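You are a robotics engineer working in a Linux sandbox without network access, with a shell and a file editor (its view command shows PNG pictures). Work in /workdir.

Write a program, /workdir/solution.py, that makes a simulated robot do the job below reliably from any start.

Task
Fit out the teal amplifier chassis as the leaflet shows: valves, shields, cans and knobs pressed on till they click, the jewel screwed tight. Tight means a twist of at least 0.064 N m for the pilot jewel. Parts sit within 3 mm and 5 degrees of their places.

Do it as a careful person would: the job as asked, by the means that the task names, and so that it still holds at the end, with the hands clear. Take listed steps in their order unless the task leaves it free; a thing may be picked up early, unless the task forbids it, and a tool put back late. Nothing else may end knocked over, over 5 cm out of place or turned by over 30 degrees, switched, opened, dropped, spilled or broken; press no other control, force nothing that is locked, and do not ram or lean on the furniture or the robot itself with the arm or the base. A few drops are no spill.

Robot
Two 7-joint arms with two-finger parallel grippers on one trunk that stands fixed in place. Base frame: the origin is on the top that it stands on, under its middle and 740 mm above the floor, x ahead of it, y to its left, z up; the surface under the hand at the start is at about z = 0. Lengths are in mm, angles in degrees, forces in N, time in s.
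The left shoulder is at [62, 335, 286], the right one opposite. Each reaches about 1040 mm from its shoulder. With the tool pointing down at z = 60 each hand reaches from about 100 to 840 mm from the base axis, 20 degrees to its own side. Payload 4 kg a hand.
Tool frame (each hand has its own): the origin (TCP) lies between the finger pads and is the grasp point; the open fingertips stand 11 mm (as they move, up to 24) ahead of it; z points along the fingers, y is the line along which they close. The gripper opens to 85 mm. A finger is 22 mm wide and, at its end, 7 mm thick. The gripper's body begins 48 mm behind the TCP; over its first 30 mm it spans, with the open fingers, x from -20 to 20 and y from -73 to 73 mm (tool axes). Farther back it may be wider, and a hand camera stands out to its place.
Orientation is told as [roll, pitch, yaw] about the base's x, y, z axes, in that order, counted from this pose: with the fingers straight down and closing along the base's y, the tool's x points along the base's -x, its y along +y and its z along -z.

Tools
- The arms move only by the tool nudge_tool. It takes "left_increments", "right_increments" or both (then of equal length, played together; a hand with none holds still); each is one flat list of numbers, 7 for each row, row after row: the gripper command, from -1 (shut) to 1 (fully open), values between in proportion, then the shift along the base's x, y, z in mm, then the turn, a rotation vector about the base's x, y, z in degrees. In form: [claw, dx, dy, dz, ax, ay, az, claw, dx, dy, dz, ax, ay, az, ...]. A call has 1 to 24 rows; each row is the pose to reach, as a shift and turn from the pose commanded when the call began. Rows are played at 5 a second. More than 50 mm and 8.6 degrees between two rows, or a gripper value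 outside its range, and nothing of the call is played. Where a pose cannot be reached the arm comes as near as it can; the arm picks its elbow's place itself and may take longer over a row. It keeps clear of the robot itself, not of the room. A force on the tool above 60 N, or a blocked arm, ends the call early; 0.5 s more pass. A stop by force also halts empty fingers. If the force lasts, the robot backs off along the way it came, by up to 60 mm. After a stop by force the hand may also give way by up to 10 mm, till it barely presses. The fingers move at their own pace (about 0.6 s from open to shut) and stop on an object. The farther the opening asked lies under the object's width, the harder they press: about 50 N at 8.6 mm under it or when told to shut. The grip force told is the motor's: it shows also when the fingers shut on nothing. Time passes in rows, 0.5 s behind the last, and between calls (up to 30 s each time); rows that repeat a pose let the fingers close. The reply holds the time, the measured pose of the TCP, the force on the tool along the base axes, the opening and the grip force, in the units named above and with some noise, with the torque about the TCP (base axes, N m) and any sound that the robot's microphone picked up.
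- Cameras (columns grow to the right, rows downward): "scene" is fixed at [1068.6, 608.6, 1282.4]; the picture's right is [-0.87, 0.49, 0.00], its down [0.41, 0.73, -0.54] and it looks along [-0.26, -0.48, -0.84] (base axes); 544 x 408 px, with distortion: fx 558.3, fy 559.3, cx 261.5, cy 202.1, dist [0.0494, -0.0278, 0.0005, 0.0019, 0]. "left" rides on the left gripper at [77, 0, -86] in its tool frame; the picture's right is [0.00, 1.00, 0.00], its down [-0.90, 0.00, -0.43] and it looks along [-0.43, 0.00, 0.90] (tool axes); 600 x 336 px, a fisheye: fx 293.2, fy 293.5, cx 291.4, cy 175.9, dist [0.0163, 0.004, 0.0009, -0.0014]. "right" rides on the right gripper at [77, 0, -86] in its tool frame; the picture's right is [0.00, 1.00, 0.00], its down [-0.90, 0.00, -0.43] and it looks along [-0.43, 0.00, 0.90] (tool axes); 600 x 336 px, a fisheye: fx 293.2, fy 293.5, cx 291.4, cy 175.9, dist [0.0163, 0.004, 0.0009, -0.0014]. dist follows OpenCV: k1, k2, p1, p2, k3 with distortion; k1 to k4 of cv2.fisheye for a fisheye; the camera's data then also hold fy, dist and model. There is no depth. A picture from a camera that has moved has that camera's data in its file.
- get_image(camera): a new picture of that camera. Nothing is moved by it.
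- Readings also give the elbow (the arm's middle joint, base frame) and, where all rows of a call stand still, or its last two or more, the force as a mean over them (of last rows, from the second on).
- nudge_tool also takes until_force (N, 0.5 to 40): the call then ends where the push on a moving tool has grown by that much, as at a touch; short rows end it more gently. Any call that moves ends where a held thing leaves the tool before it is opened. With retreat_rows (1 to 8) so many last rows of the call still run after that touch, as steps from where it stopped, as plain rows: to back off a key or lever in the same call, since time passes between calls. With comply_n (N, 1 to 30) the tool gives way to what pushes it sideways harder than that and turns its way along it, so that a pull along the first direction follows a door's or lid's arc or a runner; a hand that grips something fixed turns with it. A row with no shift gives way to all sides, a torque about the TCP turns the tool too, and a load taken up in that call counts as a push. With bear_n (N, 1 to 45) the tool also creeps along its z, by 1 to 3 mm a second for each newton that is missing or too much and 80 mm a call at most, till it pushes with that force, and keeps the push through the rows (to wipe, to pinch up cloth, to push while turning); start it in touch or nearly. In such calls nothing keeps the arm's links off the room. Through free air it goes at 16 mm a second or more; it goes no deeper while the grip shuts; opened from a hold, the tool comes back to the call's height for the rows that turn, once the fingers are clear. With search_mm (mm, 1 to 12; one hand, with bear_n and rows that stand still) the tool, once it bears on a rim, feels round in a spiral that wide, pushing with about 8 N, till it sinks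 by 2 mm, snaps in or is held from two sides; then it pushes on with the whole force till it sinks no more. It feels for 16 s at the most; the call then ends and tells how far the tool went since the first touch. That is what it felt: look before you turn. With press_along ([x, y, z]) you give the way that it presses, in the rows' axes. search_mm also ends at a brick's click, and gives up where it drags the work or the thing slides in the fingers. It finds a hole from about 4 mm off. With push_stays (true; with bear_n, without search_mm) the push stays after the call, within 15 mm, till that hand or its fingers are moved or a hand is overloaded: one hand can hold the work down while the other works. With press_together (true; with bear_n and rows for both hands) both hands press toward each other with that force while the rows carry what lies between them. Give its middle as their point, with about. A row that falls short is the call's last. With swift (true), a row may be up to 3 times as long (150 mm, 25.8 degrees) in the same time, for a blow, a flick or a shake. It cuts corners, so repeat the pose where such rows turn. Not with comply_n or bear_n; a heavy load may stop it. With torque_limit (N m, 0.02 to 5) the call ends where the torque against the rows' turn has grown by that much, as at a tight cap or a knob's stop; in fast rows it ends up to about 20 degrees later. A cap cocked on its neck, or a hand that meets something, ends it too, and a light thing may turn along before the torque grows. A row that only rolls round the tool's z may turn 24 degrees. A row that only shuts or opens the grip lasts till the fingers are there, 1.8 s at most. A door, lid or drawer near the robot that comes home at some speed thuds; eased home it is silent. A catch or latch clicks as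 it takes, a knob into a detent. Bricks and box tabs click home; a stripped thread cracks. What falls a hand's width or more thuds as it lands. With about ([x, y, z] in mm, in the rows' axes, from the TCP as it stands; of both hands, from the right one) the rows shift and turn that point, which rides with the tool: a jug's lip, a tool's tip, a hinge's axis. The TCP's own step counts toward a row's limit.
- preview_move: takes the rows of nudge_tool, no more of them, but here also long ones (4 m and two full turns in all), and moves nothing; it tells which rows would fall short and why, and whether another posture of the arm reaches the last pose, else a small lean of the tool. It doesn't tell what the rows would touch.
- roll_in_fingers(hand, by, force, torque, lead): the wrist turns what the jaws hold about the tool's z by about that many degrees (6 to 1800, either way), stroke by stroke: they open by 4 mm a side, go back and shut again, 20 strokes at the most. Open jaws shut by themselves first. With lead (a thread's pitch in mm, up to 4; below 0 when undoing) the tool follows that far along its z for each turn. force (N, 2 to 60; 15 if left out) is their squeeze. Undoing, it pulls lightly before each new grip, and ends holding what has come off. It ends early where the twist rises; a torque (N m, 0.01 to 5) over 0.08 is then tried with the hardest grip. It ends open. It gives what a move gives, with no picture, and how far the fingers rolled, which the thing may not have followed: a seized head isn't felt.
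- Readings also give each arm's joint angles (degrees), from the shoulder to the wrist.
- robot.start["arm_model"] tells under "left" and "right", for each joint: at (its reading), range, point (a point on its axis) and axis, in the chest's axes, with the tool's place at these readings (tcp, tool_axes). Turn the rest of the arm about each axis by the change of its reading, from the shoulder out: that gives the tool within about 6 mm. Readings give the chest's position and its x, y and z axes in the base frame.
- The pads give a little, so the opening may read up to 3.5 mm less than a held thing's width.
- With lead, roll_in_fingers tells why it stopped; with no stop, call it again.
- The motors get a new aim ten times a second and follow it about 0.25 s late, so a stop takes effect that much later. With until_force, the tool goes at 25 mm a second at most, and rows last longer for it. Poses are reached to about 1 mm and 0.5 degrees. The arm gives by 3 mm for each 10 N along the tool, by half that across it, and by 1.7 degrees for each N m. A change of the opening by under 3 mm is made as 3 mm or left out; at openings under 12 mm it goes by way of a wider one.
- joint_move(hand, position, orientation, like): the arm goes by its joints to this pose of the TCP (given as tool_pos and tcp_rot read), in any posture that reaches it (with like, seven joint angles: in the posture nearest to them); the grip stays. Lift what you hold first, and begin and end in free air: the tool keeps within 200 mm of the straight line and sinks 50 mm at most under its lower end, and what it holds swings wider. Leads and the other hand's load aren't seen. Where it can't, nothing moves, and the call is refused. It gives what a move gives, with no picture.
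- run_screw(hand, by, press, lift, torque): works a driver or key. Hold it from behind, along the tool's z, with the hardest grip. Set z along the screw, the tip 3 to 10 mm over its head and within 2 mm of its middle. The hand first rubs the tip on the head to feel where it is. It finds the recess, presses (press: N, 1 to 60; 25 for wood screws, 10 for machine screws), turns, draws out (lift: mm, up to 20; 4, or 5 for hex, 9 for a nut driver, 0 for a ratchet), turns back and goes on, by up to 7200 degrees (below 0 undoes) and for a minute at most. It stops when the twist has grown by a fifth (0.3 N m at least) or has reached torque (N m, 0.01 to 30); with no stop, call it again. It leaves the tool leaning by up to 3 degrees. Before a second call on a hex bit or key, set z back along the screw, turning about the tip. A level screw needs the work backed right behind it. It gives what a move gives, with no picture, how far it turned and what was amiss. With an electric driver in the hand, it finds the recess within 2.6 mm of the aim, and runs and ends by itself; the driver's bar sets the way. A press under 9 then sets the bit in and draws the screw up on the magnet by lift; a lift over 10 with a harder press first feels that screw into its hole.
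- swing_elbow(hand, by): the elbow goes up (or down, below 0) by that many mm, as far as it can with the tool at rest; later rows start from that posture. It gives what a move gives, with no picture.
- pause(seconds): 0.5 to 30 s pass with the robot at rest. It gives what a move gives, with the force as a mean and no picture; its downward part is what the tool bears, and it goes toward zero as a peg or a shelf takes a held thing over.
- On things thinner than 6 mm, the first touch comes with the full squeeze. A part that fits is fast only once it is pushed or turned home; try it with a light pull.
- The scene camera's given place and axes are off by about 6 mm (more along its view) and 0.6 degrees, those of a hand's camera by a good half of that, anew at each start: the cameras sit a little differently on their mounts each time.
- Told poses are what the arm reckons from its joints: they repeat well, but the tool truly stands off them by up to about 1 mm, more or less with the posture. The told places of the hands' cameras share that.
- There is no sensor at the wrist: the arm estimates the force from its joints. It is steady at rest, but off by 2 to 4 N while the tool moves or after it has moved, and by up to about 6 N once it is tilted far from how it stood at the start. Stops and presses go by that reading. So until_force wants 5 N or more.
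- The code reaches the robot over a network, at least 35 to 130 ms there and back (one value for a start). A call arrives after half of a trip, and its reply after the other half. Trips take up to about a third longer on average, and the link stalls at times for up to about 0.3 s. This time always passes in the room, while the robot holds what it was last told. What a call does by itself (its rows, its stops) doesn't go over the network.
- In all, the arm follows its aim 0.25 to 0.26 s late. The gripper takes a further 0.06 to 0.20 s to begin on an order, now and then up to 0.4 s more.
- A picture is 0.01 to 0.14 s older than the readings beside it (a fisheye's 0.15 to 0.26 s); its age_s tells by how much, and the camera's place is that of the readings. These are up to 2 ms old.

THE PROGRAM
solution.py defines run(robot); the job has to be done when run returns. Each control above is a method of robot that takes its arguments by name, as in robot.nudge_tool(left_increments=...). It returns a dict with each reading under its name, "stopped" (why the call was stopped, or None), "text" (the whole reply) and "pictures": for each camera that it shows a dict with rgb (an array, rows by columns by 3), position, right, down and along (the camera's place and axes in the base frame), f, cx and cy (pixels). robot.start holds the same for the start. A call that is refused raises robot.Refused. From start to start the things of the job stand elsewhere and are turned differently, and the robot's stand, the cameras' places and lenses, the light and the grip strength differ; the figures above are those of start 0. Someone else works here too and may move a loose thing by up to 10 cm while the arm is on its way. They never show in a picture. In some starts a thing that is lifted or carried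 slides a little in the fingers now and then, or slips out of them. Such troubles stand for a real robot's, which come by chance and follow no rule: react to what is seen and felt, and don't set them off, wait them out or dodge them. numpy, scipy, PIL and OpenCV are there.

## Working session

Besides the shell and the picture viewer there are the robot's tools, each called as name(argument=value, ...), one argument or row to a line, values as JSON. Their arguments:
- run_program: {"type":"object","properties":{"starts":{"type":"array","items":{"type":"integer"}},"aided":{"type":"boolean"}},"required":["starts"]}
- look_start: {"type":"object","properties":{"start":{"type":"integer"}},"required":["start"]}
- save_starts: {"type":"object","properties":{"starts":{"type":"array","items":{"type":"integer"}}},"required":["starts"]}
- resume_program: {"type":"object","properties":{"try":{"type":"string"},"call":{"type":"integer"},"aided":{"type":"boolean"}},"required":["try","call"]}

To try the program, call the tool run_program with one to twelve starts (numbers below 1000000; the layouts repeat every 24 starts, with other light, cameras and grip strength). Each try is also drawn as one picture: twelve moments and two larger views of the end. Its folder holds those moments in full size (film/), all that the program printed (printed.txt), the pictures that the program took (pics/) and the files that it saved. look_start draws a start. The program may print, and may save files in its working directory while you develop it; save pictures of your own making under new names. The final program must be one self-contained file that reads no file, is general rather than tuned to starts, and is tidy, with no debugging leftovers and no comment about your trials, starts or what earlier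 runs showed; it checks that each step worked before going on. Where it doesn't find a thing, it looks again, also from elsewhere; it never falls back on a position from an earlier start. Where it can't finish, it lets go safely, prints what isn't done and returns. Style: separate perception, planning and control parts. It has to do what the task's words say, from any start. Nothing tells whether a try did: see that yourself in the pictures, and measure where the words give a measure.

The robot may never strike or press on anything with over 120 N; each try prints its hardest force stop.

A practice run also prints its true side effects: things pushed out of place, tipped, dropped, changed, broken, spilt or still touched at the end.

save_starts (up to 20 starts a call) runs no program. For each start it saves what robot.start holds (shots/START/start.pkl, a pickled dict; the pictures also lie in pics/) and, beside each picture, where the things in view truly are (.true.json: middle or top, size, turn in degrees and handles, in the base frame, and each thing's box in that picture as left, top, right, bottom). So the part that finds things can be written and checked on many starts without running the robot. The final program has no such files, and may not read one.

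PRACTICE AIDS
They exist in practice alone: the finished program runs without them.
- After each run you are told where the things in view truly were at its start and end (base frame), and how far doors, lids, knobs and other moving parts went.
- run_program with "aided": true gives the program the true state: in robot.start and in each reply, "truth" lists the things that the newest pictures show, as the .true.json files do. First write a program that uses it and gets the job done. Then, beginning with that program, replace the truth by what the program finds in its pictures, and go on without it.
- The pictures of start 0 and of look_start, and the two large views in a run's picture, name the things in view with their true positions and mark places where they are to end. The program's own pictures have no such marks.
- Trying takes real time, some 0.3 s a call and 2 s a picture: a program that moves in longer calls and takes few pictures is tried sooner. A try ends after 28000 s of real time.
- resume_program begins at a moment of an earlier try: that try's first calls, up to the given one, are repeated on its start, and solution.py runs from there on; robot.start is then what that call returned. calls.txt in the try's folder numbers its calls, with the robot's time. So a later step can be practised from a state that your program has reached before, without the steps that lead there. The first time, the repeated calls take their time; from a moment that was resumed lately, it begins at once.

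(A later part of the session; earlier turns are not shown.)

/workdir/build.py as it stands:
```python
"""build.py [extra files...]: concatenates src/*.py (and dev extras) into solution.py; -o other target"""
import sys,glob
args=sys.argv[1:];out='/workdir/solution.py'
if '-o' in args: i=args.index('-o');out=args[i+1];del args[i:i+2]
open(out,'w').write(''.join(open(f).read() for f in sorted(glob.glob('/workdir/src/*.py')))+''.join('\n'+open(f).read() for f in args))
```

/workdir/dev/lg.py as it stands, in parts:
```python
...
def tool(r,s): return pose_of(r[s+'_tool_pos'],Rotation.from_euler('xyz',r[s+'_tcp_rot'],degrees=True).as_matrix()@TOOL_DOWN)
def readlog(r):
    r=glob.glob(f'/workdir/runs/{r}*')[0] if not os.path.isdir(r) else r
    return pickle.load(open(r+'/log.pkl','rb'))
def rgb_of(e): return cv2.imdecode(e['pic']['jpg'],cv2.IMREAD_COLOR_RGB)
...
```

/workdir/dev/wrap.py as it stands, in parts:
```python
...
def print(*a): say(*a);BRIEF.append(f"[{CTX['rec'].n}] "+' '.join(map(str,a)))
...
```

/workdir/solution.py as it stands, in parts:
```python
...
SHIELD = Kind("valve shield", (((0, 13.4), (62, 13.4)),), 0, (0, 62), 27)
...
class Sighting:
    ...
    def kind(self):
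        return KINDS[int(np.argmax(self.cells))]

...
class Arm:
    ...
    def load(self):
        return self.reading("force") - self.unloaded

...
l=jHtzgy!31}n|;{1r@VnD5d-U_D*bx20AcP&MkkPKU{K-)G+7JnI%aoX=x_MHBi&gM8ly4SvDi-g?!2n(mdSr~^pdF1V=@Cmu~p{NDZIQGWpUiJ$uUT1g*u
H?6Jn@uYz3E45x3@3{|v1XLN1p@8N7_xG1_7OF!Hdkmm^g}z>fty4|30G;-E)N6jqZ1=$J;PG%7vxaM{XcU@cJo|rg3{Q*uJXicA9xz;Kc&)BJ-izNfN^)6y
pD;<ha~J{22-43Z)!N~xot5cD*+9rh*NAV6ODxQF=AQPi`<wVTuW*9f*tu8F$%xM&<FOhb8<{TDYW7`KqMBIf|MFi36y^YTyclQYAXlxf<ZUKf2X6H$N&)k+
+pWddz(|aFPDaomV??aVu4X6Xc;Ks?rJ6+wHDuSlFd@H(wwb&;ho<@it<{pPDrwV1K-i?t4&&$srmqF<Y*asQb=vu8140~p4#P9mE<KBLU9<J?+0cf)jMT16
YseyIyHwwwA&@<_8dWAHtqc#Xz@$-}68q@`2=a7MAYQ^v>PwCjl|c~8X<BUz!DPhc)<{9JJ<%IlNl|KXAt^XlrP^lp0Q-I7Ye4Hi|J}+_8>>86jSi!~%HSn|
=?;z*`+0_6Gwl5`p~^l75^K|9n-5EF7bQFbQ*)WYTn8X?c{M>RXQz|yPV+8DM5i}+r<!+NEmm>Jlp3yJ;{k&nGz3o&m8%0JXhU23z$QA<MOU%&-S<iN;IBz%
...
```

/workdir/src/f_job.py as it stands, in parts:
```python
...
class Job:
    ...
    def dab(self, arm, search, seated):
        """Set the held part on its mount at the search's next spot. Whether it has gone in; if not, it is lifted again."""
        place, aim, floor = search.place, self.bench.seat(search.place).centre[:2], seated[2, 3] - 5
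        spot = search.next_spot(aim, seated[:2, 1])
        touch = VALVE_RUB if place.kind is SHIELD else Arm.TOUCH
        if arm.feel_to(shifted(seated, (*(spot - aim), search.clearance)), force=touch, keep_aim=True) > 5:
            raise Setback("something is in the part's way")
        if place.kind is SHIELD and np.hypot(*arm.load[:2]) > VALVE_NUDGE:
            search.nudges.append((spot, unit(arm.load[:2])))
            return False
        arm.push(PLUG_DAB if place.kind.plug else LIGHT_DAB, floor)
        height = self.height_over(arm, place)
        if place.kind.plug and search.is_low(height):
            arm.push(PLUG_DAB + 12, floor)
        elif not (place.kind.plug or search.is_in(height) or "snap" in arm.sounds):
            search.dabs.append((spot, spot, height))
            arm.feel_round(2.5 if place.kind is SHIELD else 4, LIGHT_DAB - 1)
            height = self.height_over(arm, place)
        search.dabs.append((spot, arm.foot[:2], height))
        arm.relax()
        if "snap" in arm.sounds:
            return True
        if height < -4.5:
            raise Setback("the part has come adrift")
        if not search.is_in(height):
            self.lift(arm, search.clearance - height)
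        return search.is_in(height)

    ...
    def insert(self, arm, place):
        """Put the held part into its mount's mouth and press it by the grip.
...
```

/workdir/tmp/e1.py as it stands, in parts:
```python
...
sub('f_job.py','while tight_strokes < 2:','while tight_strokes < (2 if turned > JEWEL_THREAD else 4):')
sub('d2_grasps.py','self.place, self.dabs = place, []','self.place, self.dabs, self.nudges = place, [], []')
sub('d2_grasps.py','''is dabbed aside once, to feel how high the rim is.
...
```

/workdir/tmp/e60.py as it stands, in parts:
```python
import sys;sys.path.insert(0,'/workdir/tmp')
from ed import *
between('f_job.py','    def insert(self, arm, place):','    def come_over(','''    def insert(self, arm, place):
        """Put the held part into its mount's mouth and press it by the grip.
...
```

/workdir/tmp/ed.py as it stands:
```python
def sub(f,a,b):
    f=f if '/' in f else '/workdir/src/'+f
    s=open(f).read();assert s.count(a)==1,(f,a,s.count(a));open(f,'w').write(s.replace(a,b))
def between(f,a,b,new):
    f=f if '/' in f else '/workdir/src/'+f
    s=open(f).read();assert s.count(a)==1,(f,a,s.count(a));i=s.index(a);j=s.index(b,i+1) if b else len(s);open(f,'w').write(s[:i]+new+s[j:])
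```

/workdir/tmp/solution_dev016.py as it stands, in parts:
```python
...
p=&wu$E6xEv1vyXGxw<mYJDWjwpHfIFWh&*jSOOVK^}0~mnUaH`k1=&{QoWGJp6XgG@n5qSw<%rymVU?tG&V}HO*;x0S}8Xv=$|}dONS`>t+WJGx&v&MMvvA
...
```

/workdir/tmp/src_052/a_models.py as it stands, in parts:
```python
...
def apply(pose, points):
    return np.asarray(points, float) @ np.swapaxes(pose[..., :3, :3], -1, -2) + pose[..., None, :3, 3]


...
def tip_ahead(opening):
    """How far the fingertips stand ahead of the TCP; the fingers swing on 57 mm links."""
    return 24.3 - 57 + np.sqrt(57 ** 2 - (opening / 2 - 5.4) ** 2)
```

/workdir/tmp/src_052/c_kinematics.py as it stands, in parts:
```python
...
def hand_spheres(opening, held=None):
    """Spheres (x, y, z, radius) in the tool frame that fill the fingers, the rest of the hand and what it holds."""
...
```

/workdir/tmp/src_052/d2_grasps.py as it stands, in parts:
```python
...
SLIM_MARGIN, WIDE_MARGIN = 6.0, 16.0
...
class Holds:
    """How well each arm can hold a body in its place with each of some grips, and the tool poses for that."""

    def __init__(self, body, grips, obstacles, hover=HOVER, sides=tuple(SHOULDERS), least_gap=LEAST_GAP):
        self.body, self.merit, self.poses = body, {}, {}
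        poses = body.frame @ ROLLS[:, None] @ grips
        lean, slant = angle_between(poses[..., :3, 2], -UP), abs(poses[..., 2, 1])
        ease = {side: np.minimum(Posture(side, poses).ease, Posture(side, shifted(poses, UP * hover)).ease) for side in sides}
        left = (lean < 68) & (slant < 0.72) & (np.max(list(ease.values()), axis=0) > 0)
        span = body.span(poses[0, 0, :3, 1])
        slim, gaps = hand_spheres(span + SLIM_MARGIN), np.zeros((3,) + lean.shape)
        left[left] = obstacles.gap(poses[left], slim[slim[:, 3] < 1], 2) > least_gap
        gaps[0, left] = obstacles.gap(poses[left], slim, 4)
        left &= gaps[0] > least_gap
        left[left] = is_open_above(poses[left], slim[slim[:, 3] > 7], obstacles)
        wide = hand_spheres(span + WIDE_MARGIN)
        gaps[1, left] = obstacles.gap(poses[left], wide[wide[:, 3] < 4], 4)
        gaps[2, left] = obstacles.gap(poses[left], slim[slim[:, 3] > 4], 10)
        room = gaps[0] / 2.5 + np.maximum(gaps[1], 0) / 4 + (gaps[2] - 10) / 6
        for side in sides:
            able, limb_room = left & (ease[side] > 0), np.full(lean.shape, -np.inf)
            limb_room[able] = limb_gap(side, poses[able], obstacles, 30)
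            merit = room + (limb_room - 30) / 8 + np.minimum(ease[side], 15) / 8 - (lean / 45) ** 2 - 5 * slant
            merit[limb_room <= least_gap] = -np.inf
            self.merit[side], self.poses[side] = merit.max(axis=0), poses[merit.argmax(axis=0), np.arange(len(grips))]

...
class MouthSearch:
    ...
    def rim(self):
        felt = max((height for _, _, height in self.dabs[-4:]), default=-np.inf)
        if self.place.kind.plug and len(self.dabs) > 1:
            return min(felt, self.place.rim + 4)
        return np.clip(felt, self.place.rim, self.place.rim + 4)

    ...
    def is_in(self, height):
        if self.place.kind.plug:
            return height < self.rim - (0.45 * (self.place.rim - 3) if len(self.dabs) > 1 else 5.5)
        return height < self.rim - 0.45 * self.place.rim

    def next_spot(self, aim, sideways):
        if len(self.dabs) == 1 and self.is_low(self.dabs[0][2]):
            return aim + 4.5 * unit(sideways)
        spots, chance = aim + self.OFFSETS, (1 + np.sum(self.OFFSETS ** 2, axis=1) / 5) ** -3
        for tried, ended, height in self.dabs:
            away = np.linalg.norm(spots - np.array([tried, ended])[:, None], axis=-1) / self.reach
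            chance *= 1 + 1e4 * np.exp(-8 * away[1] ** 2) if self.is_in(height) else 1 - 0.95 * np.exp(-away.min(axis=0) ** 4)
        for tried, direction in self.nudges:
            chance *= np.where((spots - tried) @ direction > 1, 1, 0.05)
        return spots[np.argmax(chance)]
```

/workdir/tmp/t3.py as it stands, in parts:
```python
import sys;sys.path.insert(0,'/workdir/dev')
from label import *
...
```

```bash
cd /workdir && cat > tmp/e61.py <<'E'
import sys;sys.path.insert(0,'/workdir/tmp')
from ed import *
sub('f_job.py','''        elif not (place.kind.plug or search.is_in(height) or "snap" in arm.sounds):''','''        elif search.wants_rub(height) and "snap" not in arm.sounds:''')
sub('d2_grasps.py','''    def next_spot(self, aim, sideways):''','''    def wants_rub(self, height):
        """Whether a part without a plug may still stand on the rim. A shield forced from there would tilt its valve."""
        return not (self.place.kind.plug or self.is_in(height + 1.6 * (self.place.kind is SHIELD)))

    def next_spot(self, aim, sideways):''')
E
python3 tmp/e61.py; python3 build.py; python3 -m py_compile solution.py
cat > tmp/cp.py <<'E'
import json,glob,numpy as np,sys
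r='/workdir/runs/'+sys.argv[1];a,b=int(sys.argv[2]),int(sys.argv[3])
L=[l.split() for l in open(r+'/calls.txt')]
G=[int(l[0]) for l in L if l[3]=='get_image']
F=[f for f in glob.glob(r+'/pics/*.json') if not f.split('/')[-1].startswith('000')]
F.sort(key=lambda f:int(f.split('/')[-1].split('_')[0]))
for f,n in zip(F,G):
    if a<=n<=b:
        d=json.load(open(f));R=np.array([d['right'],d['down'],d['along']]).T
        C=np.array([[0,1,0],[-0.9029,0,-0.4298],[-0.4298,0,0.9029]]).T
        T=R@C.T;p=np.array(d['position'])-T@[77,0,-86]
        print(n,f.split('/')[-1][:-5],np.round(p).astype(int).tolist(),round(np.degrees(np.arccos(-T[2,2]))),end=' | ')
E
python3 tmp/cp.py 054_start160 105 330
```

```text
109 135_right [737, -19, 179] 60 | 111 137_right [737, -18, 100] 60 | 163 193_right [737, -18, 178] 60 | 165 195_right [738, -19, 100] 60 | 225 259_right [707, -63, 175] 40 | 227 261_right [729, -62, 186] 38 | 230 264_right [701, 12, 199] 22 | 234 269_right [730, 23, 169] 15 | 236 271_right [702, 9, 146] 41 | 240 275_right [771, -46, 138] 47 | 244 280_right [756, 2, 143] 26 | 249 285_right [633, -153, 86] 25 | 256 293_left [725, 435, 117] 19 | 258 295_left [702, 378, 106] 30 | 262 299_left [724, 338, 92] 40 | 267 305_left [749, 411, 92] 21 | 272 310_left [818, 389, 73] 15 | 279 318_left [769, 428, 105] 35 | 281 320_left [789, 378, 125] 16 | 283 322_left [786, 441, 107] 32 | 286 325_left [813, 384, 87] 30 | 293 333_left [667, -24, 210] 60 | 295 335_left [665, -22, 131] 60 | 314 355_right [682, -303, 92] 34 | 316 357_right [718, -339, 117] 7 | 318 359_right [726, -311, 112] 17 | 322 364_right [734, -343, 83] 30 | 
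```

```bash
cd /workdir && python3 - <<'E'
from PIL import Image
fs=['137_right','195_right','259_right','264_right','271_right','280_right']
W=Image.new('RGB',(1200,1008))
for i,f in enumerate(fs): W.paste(Image.open(f'/workdir/runs/054_start160/pics/{f}.png'),(600*(i%2),336*(i//2)))
W.resize((900,756)).save('/workdir/tmp/a.png')
L=[l.split() for l in open('/workdir/runs/054_start160/calls.txt')]
print(' '.join(f"{l[0]}:{l[3][0]}{float(l[1])-float(p[1]):.1f}" for p,l in zip(L,L[1:]) if 205<=int(l[0])<=256))
E
```

```text
205:n1.2 206:n1.2 207:n0.9 208:n1.6 209:n1.0 210:n1.1 211:n1.2 212:n1.2 213:n1.1 214:n1.2 215:n1.2 216:n0.9 217:n1.6 218:n0.9 219:n2.3 220:n1.5 221:n1.3 222:n1.2 223:n1.7 224:n2.9 225:g0.1 226:n3.1 227:g0.1 228:n3.5 229:s1.5 230:g0.2 231:n1.4 232:n1.8 233:n7.8 234:g0.1 235:n3.1 236:g0.1 237:n2.9 238:s2.3 239:n1.8 240:g0.1 241:n6.3 242:n5.4 243:n3.5 244:g0.1 245:n3.1 246:n1.3 247:n3.8 248:n3.5 249:g0.0 250:n1.1 251:n4.2 252:n1.2 253:n1.3 254:n7.5 255:n5.5 256:g0.0
```

View /workdir/tmp/a.png

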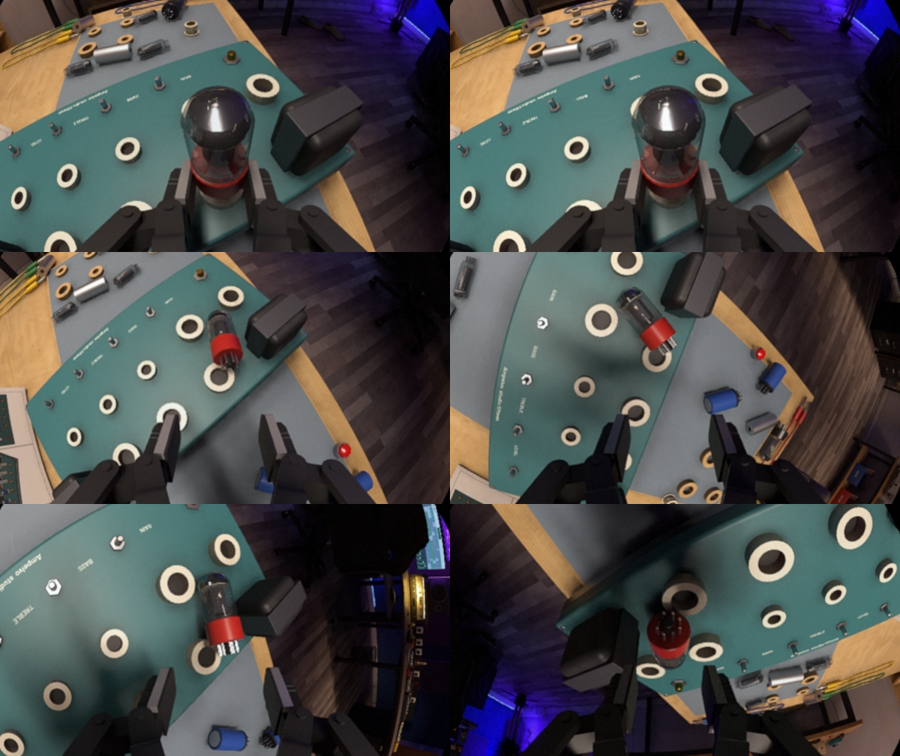

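```bash
cd /workdir && cat > solution.py <<'E'
def run(robot):
    s = robot.start
    print([l for l in s.get("text", "").splitlines() if l.startswith(("heard", "stopped", "right_tool_pos", "right_force", "right_tcp", "right_width","right_joint")) or "leant" in l])
    print([(t["name"][:8], list(map(int, t["centre"])), t.get("tilt"), t.get("yaw")) for t in s.get("truth", []) if "recti" in t["name"]])
E
python3 - <<'E'
L=[l.split() for l in open('/workdir/runs/054_start160/calls.txt')]
print(' '.join(f"{l[0]}:{l[3][0]}{float(l[1])-float(p[1]):.1f}" for p,l in zip(L,L[1:]) if 111<=int(l[0])<=205))
E
```

```text
111:g0.1 112:n1.3 113:n1.2 114:n1.2 115:n1.1 116:n1.2 117:n1.1 118:n1.0 119:n1.6 120:n0.7 121:n1.2 122:n1.1 123:n1.2 124:n1.2 125:n1.2 126:n0.9 127:n1.6 128:n0.8 129:n1.3 130:n1.1 131:n1.2 132:n1.2 133:n1.1 134:n1.0 135:n1.6 136:n0.7 137:n1.2 138:n1.1 139:n1.2 140:n1.2 141:n1.1 142:n1.0 143:n1.5 144:n1.0 145:n1.1 146:n1.2 147:n1.2 148:n1.2 149:n1.1 150:n1.0 151:n1.5 152:n1.0 153:n1.2 154:n1.1 155:n1.2 156:n1.1 157:n1.2 158:n1.0 159:n1.5 160:n1.0 161:n1.5 162:n2.3 163:g0.0 164:n3.3 165:g0.1 166:n1.1 167:n1.2 168:n1.2 169:n1.1 170:n1.2 171:n1.2 172:n1.0 173:n1.5 174:n1.0 175:n1.1 176:n1.2 177:n1.2 178:n1.1 179:n1.2 180:n1.0 181:n1.5 182:n0.8 183:n1.1 184:n1.2 185:n1.2 186:n1.1 187:n1.2 188:n1.0 189:n0.9 190:n1.6 191:n0.7 192:n1.2 193:n1.2 194:n1.1 195:n1.2 196:n1.1 197:n1.2 198:n1.0 199:n1.5 200:n1.0 201:n1.1 202:n1.2 203:n1.2 204:n1.1 205:n1.2
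```

resume_program(
  try="054_start160",
  call=116,
  aided=true,
)

```text
start 160: the program ran to its end; ended at 260 s after 0 calls; force stops 0; side effects: va chassis is still touched; va rectifier0 is still touched; picture: runs/063_start160/film.png
truly, at the start (base frame, mm): valve amplifier chassis middle [674.0, 55.0, 62.0], turned -167.0 degrees; small valve middle [701.0, 261.0, 22.0], turned 106.0 degrees; small valve middle [691.0, 390.0, 22.0], turned -66.0 degrees; small valve middle [568.0, 262.0, 22.0], turned -92.0 degrees; valve shield middle [633.0, 272.0, 25.0], turned -98.0 degrees; valve shield middle [537.0, 455.0, 21.0], turned 178.0 degrees; valve shield middle [751.0, -260.0, 25.0], turned -137.0 degrees; power valve middle [734.0, -340.0, 18.0], turned -91.0 degrees; power valve middle [755.0, 406.0, 30.0], turned -19.0 degrees; rectifier valve middle [642.0, -365.0, 16.0], turned -80.0 degrees; capacitor can middle [747.0, -144.0, 28.0], turned -139.0 degrees; capacitor can middle [826.0, -213.0, 28.0], turned -94.0 degrees; control knob middle [539.0, -182.0, 22.0], turned 31.0 degrees; control knob middle [531.0, -353.0, 10.0], turned -39.0 degrees; control knob middle [643.0, 468.0, 10.0], turned 150.0 degrees; control knob middle [772.0, 304.0, 22.0], turned -54.0 degrees
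truly, at the end (base frame, mm): valve amplifier chassis middle [674.0, 55.0, 62.0], turned -167.0 degrees; small valve middle [701.0, 261.0, 22.0], turned 106.0 degrees; small valve middle [691.0, 390.0, 22.0], turned -66.0 degrees; small valve middle [568.0, 262.0, 22.0], turned -92.0 degrees; valve shield middle [633.0, 272.0, 25.0], turned -98.0 degrees; valve shield middle [537.0, 455.0, 21.0], turned 178.0 degrees; valve shield middle [751.0, -260.0, 25.0], turned -137.0 degrees; power valve middle [734.0, -340.0, 18.0], turned -91.0 degrees; power valve middle [755.0, 406.0, 30.0], turned -19.0 degrees; rectifier valve middle [742.0, 3.0, 108.0], turned -94.0 degrees; capacitor can middle [747.0, -144.0, 28.0], turned -139.0 degrees; capacitor can middle [826.0, -213.0, 28.0], turned -94.0 degrees; control knob middle [539.0, -182.0, 22.0], turned 31.0 degrees; control knob middle [516.0, -397.0, 10.0], turned -40.0 degrees; control knob middle [643.0, 468.0, 10.0], turned 150.0 degrees; control knob middle [772.0, 304.0, 22.0], turned -54.0 degrees
['right_tool_pos: [738.5, -15.4, 89.0]', 'right_tcp_rot: [0.8, 60.5, -104.4]', 'right_force: [-4.6, 1.1, 10.2]', 'right_width: 32.0', 'right_joint angles: [0.5, 66.3, -9.5, 68.0, -72.3, 50.5, 124.3]']
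[('rectifie', [742, 3, 108], 2, -94.0)]
```

```bash
cd /workdir && python3 build.py; grep -n "def hand_spheres" -A32 src/c_kinematics.py; cat tmp/t3.py; cat > tmp/pc.py <<'E'
import sys;sys.path.insert(0,'/workdir/dev')
from lg import *
# lowest pad corner at the end of each grip push / failed dab, against the socket's top
for r in sorted(sum((glob.glob(f'/workdir/runs/{k}_*') for k in ('043','046','052','053')),[])):
    if not os.path.exists(r+'/log.pkl'): continue
    L=[e for e in readlog(r)['log'] if 'pic' not in e]
    for a,b in zip(L,L[1:]):
        if a['stack']=='insert' and b['stack']!='insert':
            s=a['side'];T=tool(a['r'],s);w=a['r'][s+'_width']
            low=min(apply(T,[(x,0,tip_ahead(w)) for x in(-11,11)])[:,2])
            i=L.index(a);snap=any('snap' in e['r']['text'] for e in L[max(i-14,0):i+2])
            top=65 if w<21.5 else 69 if 29<w<34 else None
            if top and low<top+2: print(r[-8:],a['n'],'w',w,'low',round(low-top,1),'SNAP' if snap else 'none',end=' | ')
E
python3 tmp/pc.py
```

```text
51:def hand_spheres(opening, held=None):
52-    """Spheres (x, y, z, radius) in the tool frame that fill the fingers, the rest of the hand and what it holds."""
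53-    tip, half = tip_ahead(opening), opening / 2
54-    finger = [(x, half + y, tip - 0.5, 0.5) for x in (-10.5, 0, 10.5) for y in (0.5, 6.5)]
55-    finger += [(x, half + 3.5, tip - back, 3.5) for x in (-7.5, 0, 7.5) for back in (4, 11, 18, 26, 34)]
56-    finger += [(x, half + 9.5, tip - back, 3.5) for x in (-6, 6) for back in (11, 20, 30)]
57-    finger += [(x, half + 7, tip - 45, 7) for x in (-10, 10)] + [(x, half + 19, tip - 48, 7) for x in (-6, 6)]
58-    knuckle, rocker = np.array([half + 19, tip - 48]), np.array([50 + opening / 7.5, -66 - opening / 4])
59-    finger += [(x, *(knuckle + share * (rocker - knuckle)), 8 + 2 * share) for x in (-6, 6) for share in (0.25, 0.5, 0.75, 1)]
60-    finger += [(x, (half + 7) * (1 - share) + 13 * share, (tip - 45) * (1 - share) - 80 * share, 7)
61-               for x in (-12, 12) for share in (0.25, 0.5)]
62-    rest = [(0, y, -69, 21) for y in (-20, 0, 20)] + [(0, y, -92, 21) for y in (-26, 26)]
63-    rest += [(0, 0, -z, 40) for z in (128, 160, 195)] + [(0, 0, -z, 47) for z in (235, 275, 310)]
64-    rest += [(-46, y, -z, 13) for y in (-9, 9) for z in (95, 116)] + [(52, 0, -118, 13)]
65-    rest += [(x, y, -z, 14) for y in (-6, 6) for x, z in ((73, 102), (84, 96), (80, 114), (91, 108))]
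66-    rest += [(66, y, -157, 19) for y in (-30, 0, 30)]
67-    spheres = finger + [(x, -y, z, r) for x, y, z, r in finger] + [(x, y, z, r + 4) for x, y, z, r in rest]
68-    if held:
69-        radius, length = held.kind.radius, held.kind.length
70-        spheres += [(*centre, radius) for centre in held.at(np.linspace(0.6 * radius, length - 0.6 * radius, 7))]
71-    return np.array(spheres)
72-
73-
74-def is_open_above(poses, spheres, obstacles):
75-    """For each tool pose, whether nothing hangs over the hand, so that it can come and go straight from above."""
76-    return np.all([obstacles.gap(shifted(poses, UP * rise), spheres, 8) > rise / 40 for rise in range(40, 241, 40)], axis=0)
77-
78-
79-def limb_gap(side, poses, obstacles, enough=15.0):
80-    """For each tool pose, the least distance of the forearm and the upper arm from the obstacles."""
81-    posture, gaps = Posture(side, poses), []
82-    for end, radius in ((posture.wrist, 62), (SHOULDERS[side], 78)):
83-        limb = posture.elbow[..., None, :] + np.arange(0, 0.81, 0.1)[:, None] * (end - posture.elbow)[..., None, :]
import sys;sys.path.insert(0,'/workdir/dev')
from label import *
np.set_printoptions(suppress=True,precision=1,linewidth=180)
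S=pickle.load(open('/workdir/tmp/scenes.pkl','rb'));L=pickle.load(open('/workdir/tmp/leaflet.pkl','rb'));MS=pickle.load(open('/workdir/tmp/matshift.pkl','rb'))
runs={num(r):r for r in glob.glob('/workdir/runs/01[0-2]_*')}
def bench_of(n):
    b=Bench([]);b.chassis=pickle.load(open(runs[n]+'/cal.pkl','rb'))['chassis'];mat=np.add((640,10),MS[n]);b.board=level_pose(*mat,0)
    b.scenery=[(level_pose(*L[n][:3])@pose_of(np.zeros(3),turn([0,1,0],-27))@pose_of(UP*148.5,np.eye(3)),LEAFLET_HALF),(pose_of([285+MS[n][0],-415+MS[n][1],60],np.eye(3)),(125,105,90))]
    b.loose=[Body(BYNAME[k],np.array(p,float),a) for k,p,a,_ in S[n]]+[q for q in fixed_bodies(b.chassis,mat) if q.kind is LEAD_PLUG]
    return b
if __name__=='__main__':
  print([len(grips_of(k)[0]) for k in PART_KINDS])
  for n in map(int,sys.argv[1:]):
    b=bench_of(n);P=Planner(b);t=time.time();out=[]
    for step in LEAFLET_STEPS:
        for place in step:
            s=place.kind.name.split()[0][:3]+':'
            for it in range(5):
                ms=[m for m in [P.next_move(place,0,[])] if m]
                if not ms:
                    s+='FAIL'+str([(p.centre.round().tolist(),int(p.tilt)) for p in b.loose if p.kind is place.kind]);b.loose.remove([p for p in b.loose if p.kind is place.kind][0]);break
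                m=max(ms,key=lambda m:m.merit);b.loose.remove(m.part)
                g=np.linalg.inv(m.part.frame)@m.grasp
                s+=f"{m.side[0]}{int(angle_between(m.grasp[:3,2],-UP)+.5)}/{int(angle_between(g[:3,2],-UP)+.5)}d{tip_ahead(m.part.kind.width)-(np.linalg.inv(g)[2,3]-np.linalg.inv(g)[0,3]*np.linalg.inv(g)[2,2]/(np.linalg.inv(g)[0,2]+1e-9) if abs(g[2,2])<.6 else -75):.0f}({m.merit:.0f}){'' if m.final else 'U' if m.goal.tilt<1 else 'L'}"
                if m.final: break
                b.loose.append(m.goal)
            b.fitted.append(place);out.append(s)
    print(n,int(time.time()-t),' '.join(out),flush=True)
start101 962 w 31.4 low 0.1 SNAP | _start91 794 w 31.3 low -1.3 none | start102 532 w 31.9 low -0.3 none | start103 784 w 31.6 low -0.2 none | start109 595 w 31.3 low -1.6 none | start122 615 w 20.0 low -0.2 none | start124 561 w 31.4 low -1.3 none | start139 552 w 31.3 low 0.2 SNAP | start144 472 w 20.4 low -0.5 none | start146 372 w 19.9 low -1.7 none | start163 559 w 30.8 low 0.1 SNAP | start138 739 w 31.6 low -4.0 none | start146 360 w 19.9 low -0.2 none | start146 724 w 30.7 low 1.7 SNAP | start150 548 w 31.7 low 0.5 none | start152 850 w 31.2 low -0.2 none | 
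```

```bash
cd /workdir && (export OMP_NUM_THREADS=1 OPENBLAS_NUM_THREADS=1; python3 tmp/t3.py $(seq 0 11) > tmp/p_old0.txt & python3 tmp/t3.py $(seq 12 23) > tmp/p_old1.txt; wait) ; cat > tmp/e62.py <<'E'
import sys;sys.path.insert(0,'/workdir/tmp')
from ed import *
sub('d2_grasps.py','''        slim, gaps = hand_spheres(span + SLIM_MARGIN), np.zeros((3,) + lean.shape)
''','''        shut, gaps = hand_spheres(span), np.zeros((3,) + lean.shape)
        slim = np.vstack([hand_spheres(span + SLIM_MARGIN), shut[shut[:, 3] < 1]])
''')
sub('d2_grasps.py','''    """How well each arm can hold a body in its place with each of some grips, and the tool poses for that."""
''','''    """How well each arm can hold a body in its place with each of some grips, and the tool poses for that.

    The hand needs room when it is a little open, and its fingertips also when they are shut, as over a socket's rim.
    """
''')
E
python3 tmp/e62.py; (export OMP_NUM_THREADS=1 OPENBLAS_NUM_THREADS=1; python3 tmp/t3.py $(seq 0 11) > tmp/p_new0.txt & python3 tmp/t3.py $(seq 12 23) > tmp/p_new1.txt; wait); python3 - <<'E'
import re
def rd(t): return {int(l.split()[0]):l.split()[2:] for k in '01' for l in open(f'/workdir/tmp/p_{t}{k}.txt') if not l.startswith('[')}
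A,B=rd('old'),rd('new')
for t,D in(('old',A),('new',B)):
    s=' '.join(' '.join(v) for v in D.values());m=[int(x) for x in re.findall(r'\((-?\d+)\)',s)]
    print(t,len(D),'moves',len(m),'mean merit',round(sum(m)/len(m),2),'low',sum(x<3 for x in m),'FAIL',s.count('FAIL'))
for n in A:
    d=[(a,b) for a,b in zip(A[n],B[n]) if a.count('(')!=b.count('(') or 'FAIL' in a+b]
    if d: print(n,*[f'{a} => {b}' for a,b in d],sep='\n   ')
E
```

```text
Still running in the background as job /tmp/bash_jobs.1000/345f574bc04c (pid 5079).
```

```bash
cat /tmp/bash_jobs.1000/345f574bc04c/stdout | cut -c1-200; cat /tmp/bash_jobs.1000/345f574bc04c/stderr | tail -5; cd /workdir; grep -h '^2 \|^16 ' tmp/p_old*.txt tmp/p_new*.txt | cut -c1-520
```

```text
old 24 moves 557 mean merit 8.8 low 13 FAIL 0
new 24 moves 568 mean merit 8.73 low 14 FAIL 1
0
   con:l48/45d99(3)Ul15/15d99(13) => con:l3/90d5(3)Ll30/60d5(6)Ul15/15d99(13)
1
   pil:r15/15d99(10) => pil:r0/0d99(7)Ur15/15d99(12)
2
   con:r48/45d99(4)Ur15/15d99(13) => con:r3/90d5(3)Lr30/60d5(6)Ur15/15d99(13)
3
   pil:r15/15d99(8) => pil:r0/0d99(7)Ur30/30d99(10)
4
   cap:r14/105d5(4)Ll45/45d98(8) => cap:r14/105d5(4)Lr30/60d5(8)Ur0/0d98(13)
5
   cap:r46/45d98(5) => cap:r15/90d5(7)Lr45/45d98(10)
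6
   pil:r15/15d99(10) => pil:FAIL[([815.0,
   con:r15/15d99(13) => -335.0,
   con:r15/15d99(13) => 11.0],
   con:l15/15d99(13) => 0)]
10
   con:l48/45d99(4)Ur30/30d99(12) => con:l3/90d5(3)Ll30/60d5(6)Ur15/15d99(12)
11
   cap:r31/60d2(5) => cap:r16/75d5(7)Lr45/45d98(11)
13
   cap:l29/120d5(4)Lr45/45d98(11) => cap:r34/60d-1(4)
15
   pil:r15/15d99(10) => pil:r0/0d99(8)Ur15/15d99(12)
16
   pow:l34/60d5(6) => pow:r15/90d5(6)Ll30/60d10(11)
   pil:r45/45d99(7) => pil:r30/30d99(7)Ul30/30d99(10)
17
   sma:l15/75d2(3)Ll60/30d99(7) => sma:l15/75d2(2)Ll45/45d99(6)Ul15/15d99(13)
   con:r48/45d99(4)Ur15/15d99(13) => con:r3/90d5(3)Lr30/60d5(6)Ur15/15d99(13)
2 39 rec:l1/90d5(7)Ll30/60d5(11) pow:l46/45d98(11) pow:r1/90d5(7)Ll30/60d5(11) sma:l30/60d2(8) sma:l30/60d2(7) sma:l0/90d7(1)Ll15/75d5(5)Ll30/60d2(9) val:l30/60d2(8) val:l15/105d2(5)Ll30/60d5(10) val:r30/120d2(5)Ll30/60d5(11) cap:l34/60d2(6) cap:r14/105d5(5)Lr45/45d98(9) pil:l30/30d99(10) con:l15/15d99(13) con:l0/0d99(13) con:r15/15d99(13) con:r48/45d99(4)Ur15/15d99(13)
16 21 rec:r16/75d5(7)Ll30/60d5(11) pow:l34/60d5(6) pow:r31/60d-1(3) sma:l30/60d2(9) sma:r45/45d99(8) sma:l0/90d5(5)Ll30/60d2(9) val:l45/45d99(9) val:l14/60d5(7)Ul0/0d99(13) val:l0/90d5(5)Ll30/60d5(9) cap:l31/60d5(11) cap:r14/105d5(5)Ll30/60d5(9) pil:r45/45d99(7) con:l15/15d99(13) con:l15/15d99(13) con:l0/0d99(12) con:r0/0d99(12)
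2 48 rec:l1/90d5(7)Ll30/60d5(11) pow:l46/45d98(11) pow:r1/90d5(7)Ll30/60d5(11) sma:l30/60d2(7) sma:l30/60d2(7) sma:l0/90d7(1)Ll15/75d5(5)Ll45/45d99(9) val:l30/60d2(7) val:l15/105d2(5)Ll30/60d5(10) val:r30/120d2(4)Ll30/60d5(11) cap:l34/60d2(6) cap:r14/105d5(5)Lr45/45d98(9) pil:l30/30d99(10) con:l15/15d99(13) con:l0/0d99(13) con:r15/15d99(13) con:r3/90d5(3)Lr30/60d5(6)Ur15/15d99(13)
16 21 rec:r16/75d5(7)Ll30/60d5(11) pow:r15/90d5(6)Ll30/60d10(11) pow:l34/60d5(6) sma:l30/60d2(9) sma:r45/45d99(7) sma:l0/90d5(5)Ll30/60d2(9) val:l45/45d99(8) val:l14/60d5(7)Ul0/0d99(13) val:l0/90d5(5)Ll30/60d5(9) cap:l31/60d5(11) cap:r14/105d5(5)Ll30/60d5(9) pil:r30/30d99(7)Ul30/30d99(10) con:l15/15d99(13) con:l15/15d99(13) con:l0/0d99(12) con:r0/0d99(12)
```

```bash
cd /workdir && cat > tmp/e63.py <<'E'
import sys;sys.path.insert(0,'/workdir/tmp')
from ed import *
sub('d2_grasps.py','''        shut, gaps = hand_spheres(span), np.zeros((3,) + lean.shape)
        slim = np.vstack([hand_spheres(span + SLIM_MARGIN), shut[shut[:, 3] < 1]])
''','''        slim, shut, gaps = hand_spheres(span + SLIM_MARGIN), hand_spheres(span), np.zeros((3,) + lean.shape)
        if body.kind.plug and body.tilt < 45:
            slim = np.vstack([slim, shut[shut[:, 3] < 1]])
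''')
sub('d2_grasps.py','''    The hand needs room when it is a little open, and its fingertips also when they are shut, as over a socket's rim.
''','''    The hand needs room when it is a little open. A socket may be wider than its part, so there the shut fingertips count too.
''')
E
python3 tmp/e63.py; cat > tmp/pcmp.py <<'E'
import re
def rd(t): return {int(l.split()[0]):l.split()[2:] for k in '01' for l in open(f'/workdir/tmp/p_{t}{k}.txt') if not l.startswith('[')}
A,B=rd('old'),rd('new')
for t,D in(('old',A),('new',B)):
    s=' '.join(' '.join(v) for v in D.values());m=[int(x) for x in re.findall(r'\((-?\d+)\)',s)]
    print(t,len(D),'moves',len(m),'mean merit',round(sum(m)/len(m),2),'low',sum(x<3 for x in m),'FAIL',s.count('FAIL'))
for n in A:
    d=[(a,b) for a,b in zip(A[n],B[n]) if a.count('(')!=b.count('(') or 'FAIL' in a+b]
    if d: print(n,*[f'{a} => {b}' for a,b in d],sep='  ')
E
(export OMP_NUM_THREADS=1 OPENBLAS_NUM_THREADS=1; python3 tmp/t3.py $(seq 0 11) > tmp/p_new0.txt & python3 tmp/t3.py $(seq 12 23) > tmp/p_new1.txt; wait); python3 tmp/pcmp.py | cut -c1-250
```

```text
old 24 moves 557 mean merit 8.8 low 13 FAIL 0
new 24 moves 561 mean merit 8.84 low 13 FAIL 0
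4  cap:r14/105d5(4)Ll45/45d98(8) => cap:r14/105d5(4)Lr30/60d5(8)Ur0/0d98(13)
5  cap:r46/45d98(5) => cap:r15/90d5(7)Lr45/45d98(10)
11  cap:r31/60d2(5) => cap:r1/90d5(7)Lr45/45d98(11)
16  pow:l34/60d5(6) => pow:r1/90d5(7)Ll30/60d10(11)
```

```bash
cd /workdir && python3 build.py -o tmp/sol_064.py && python3 -m py_compile tmp/sol_064.py && awk 'length>130' tmp/sol_064.py | wc -l && python3 build.py dev/wrap.py && python3 -m py_compile solution.py
```

```text
0
```

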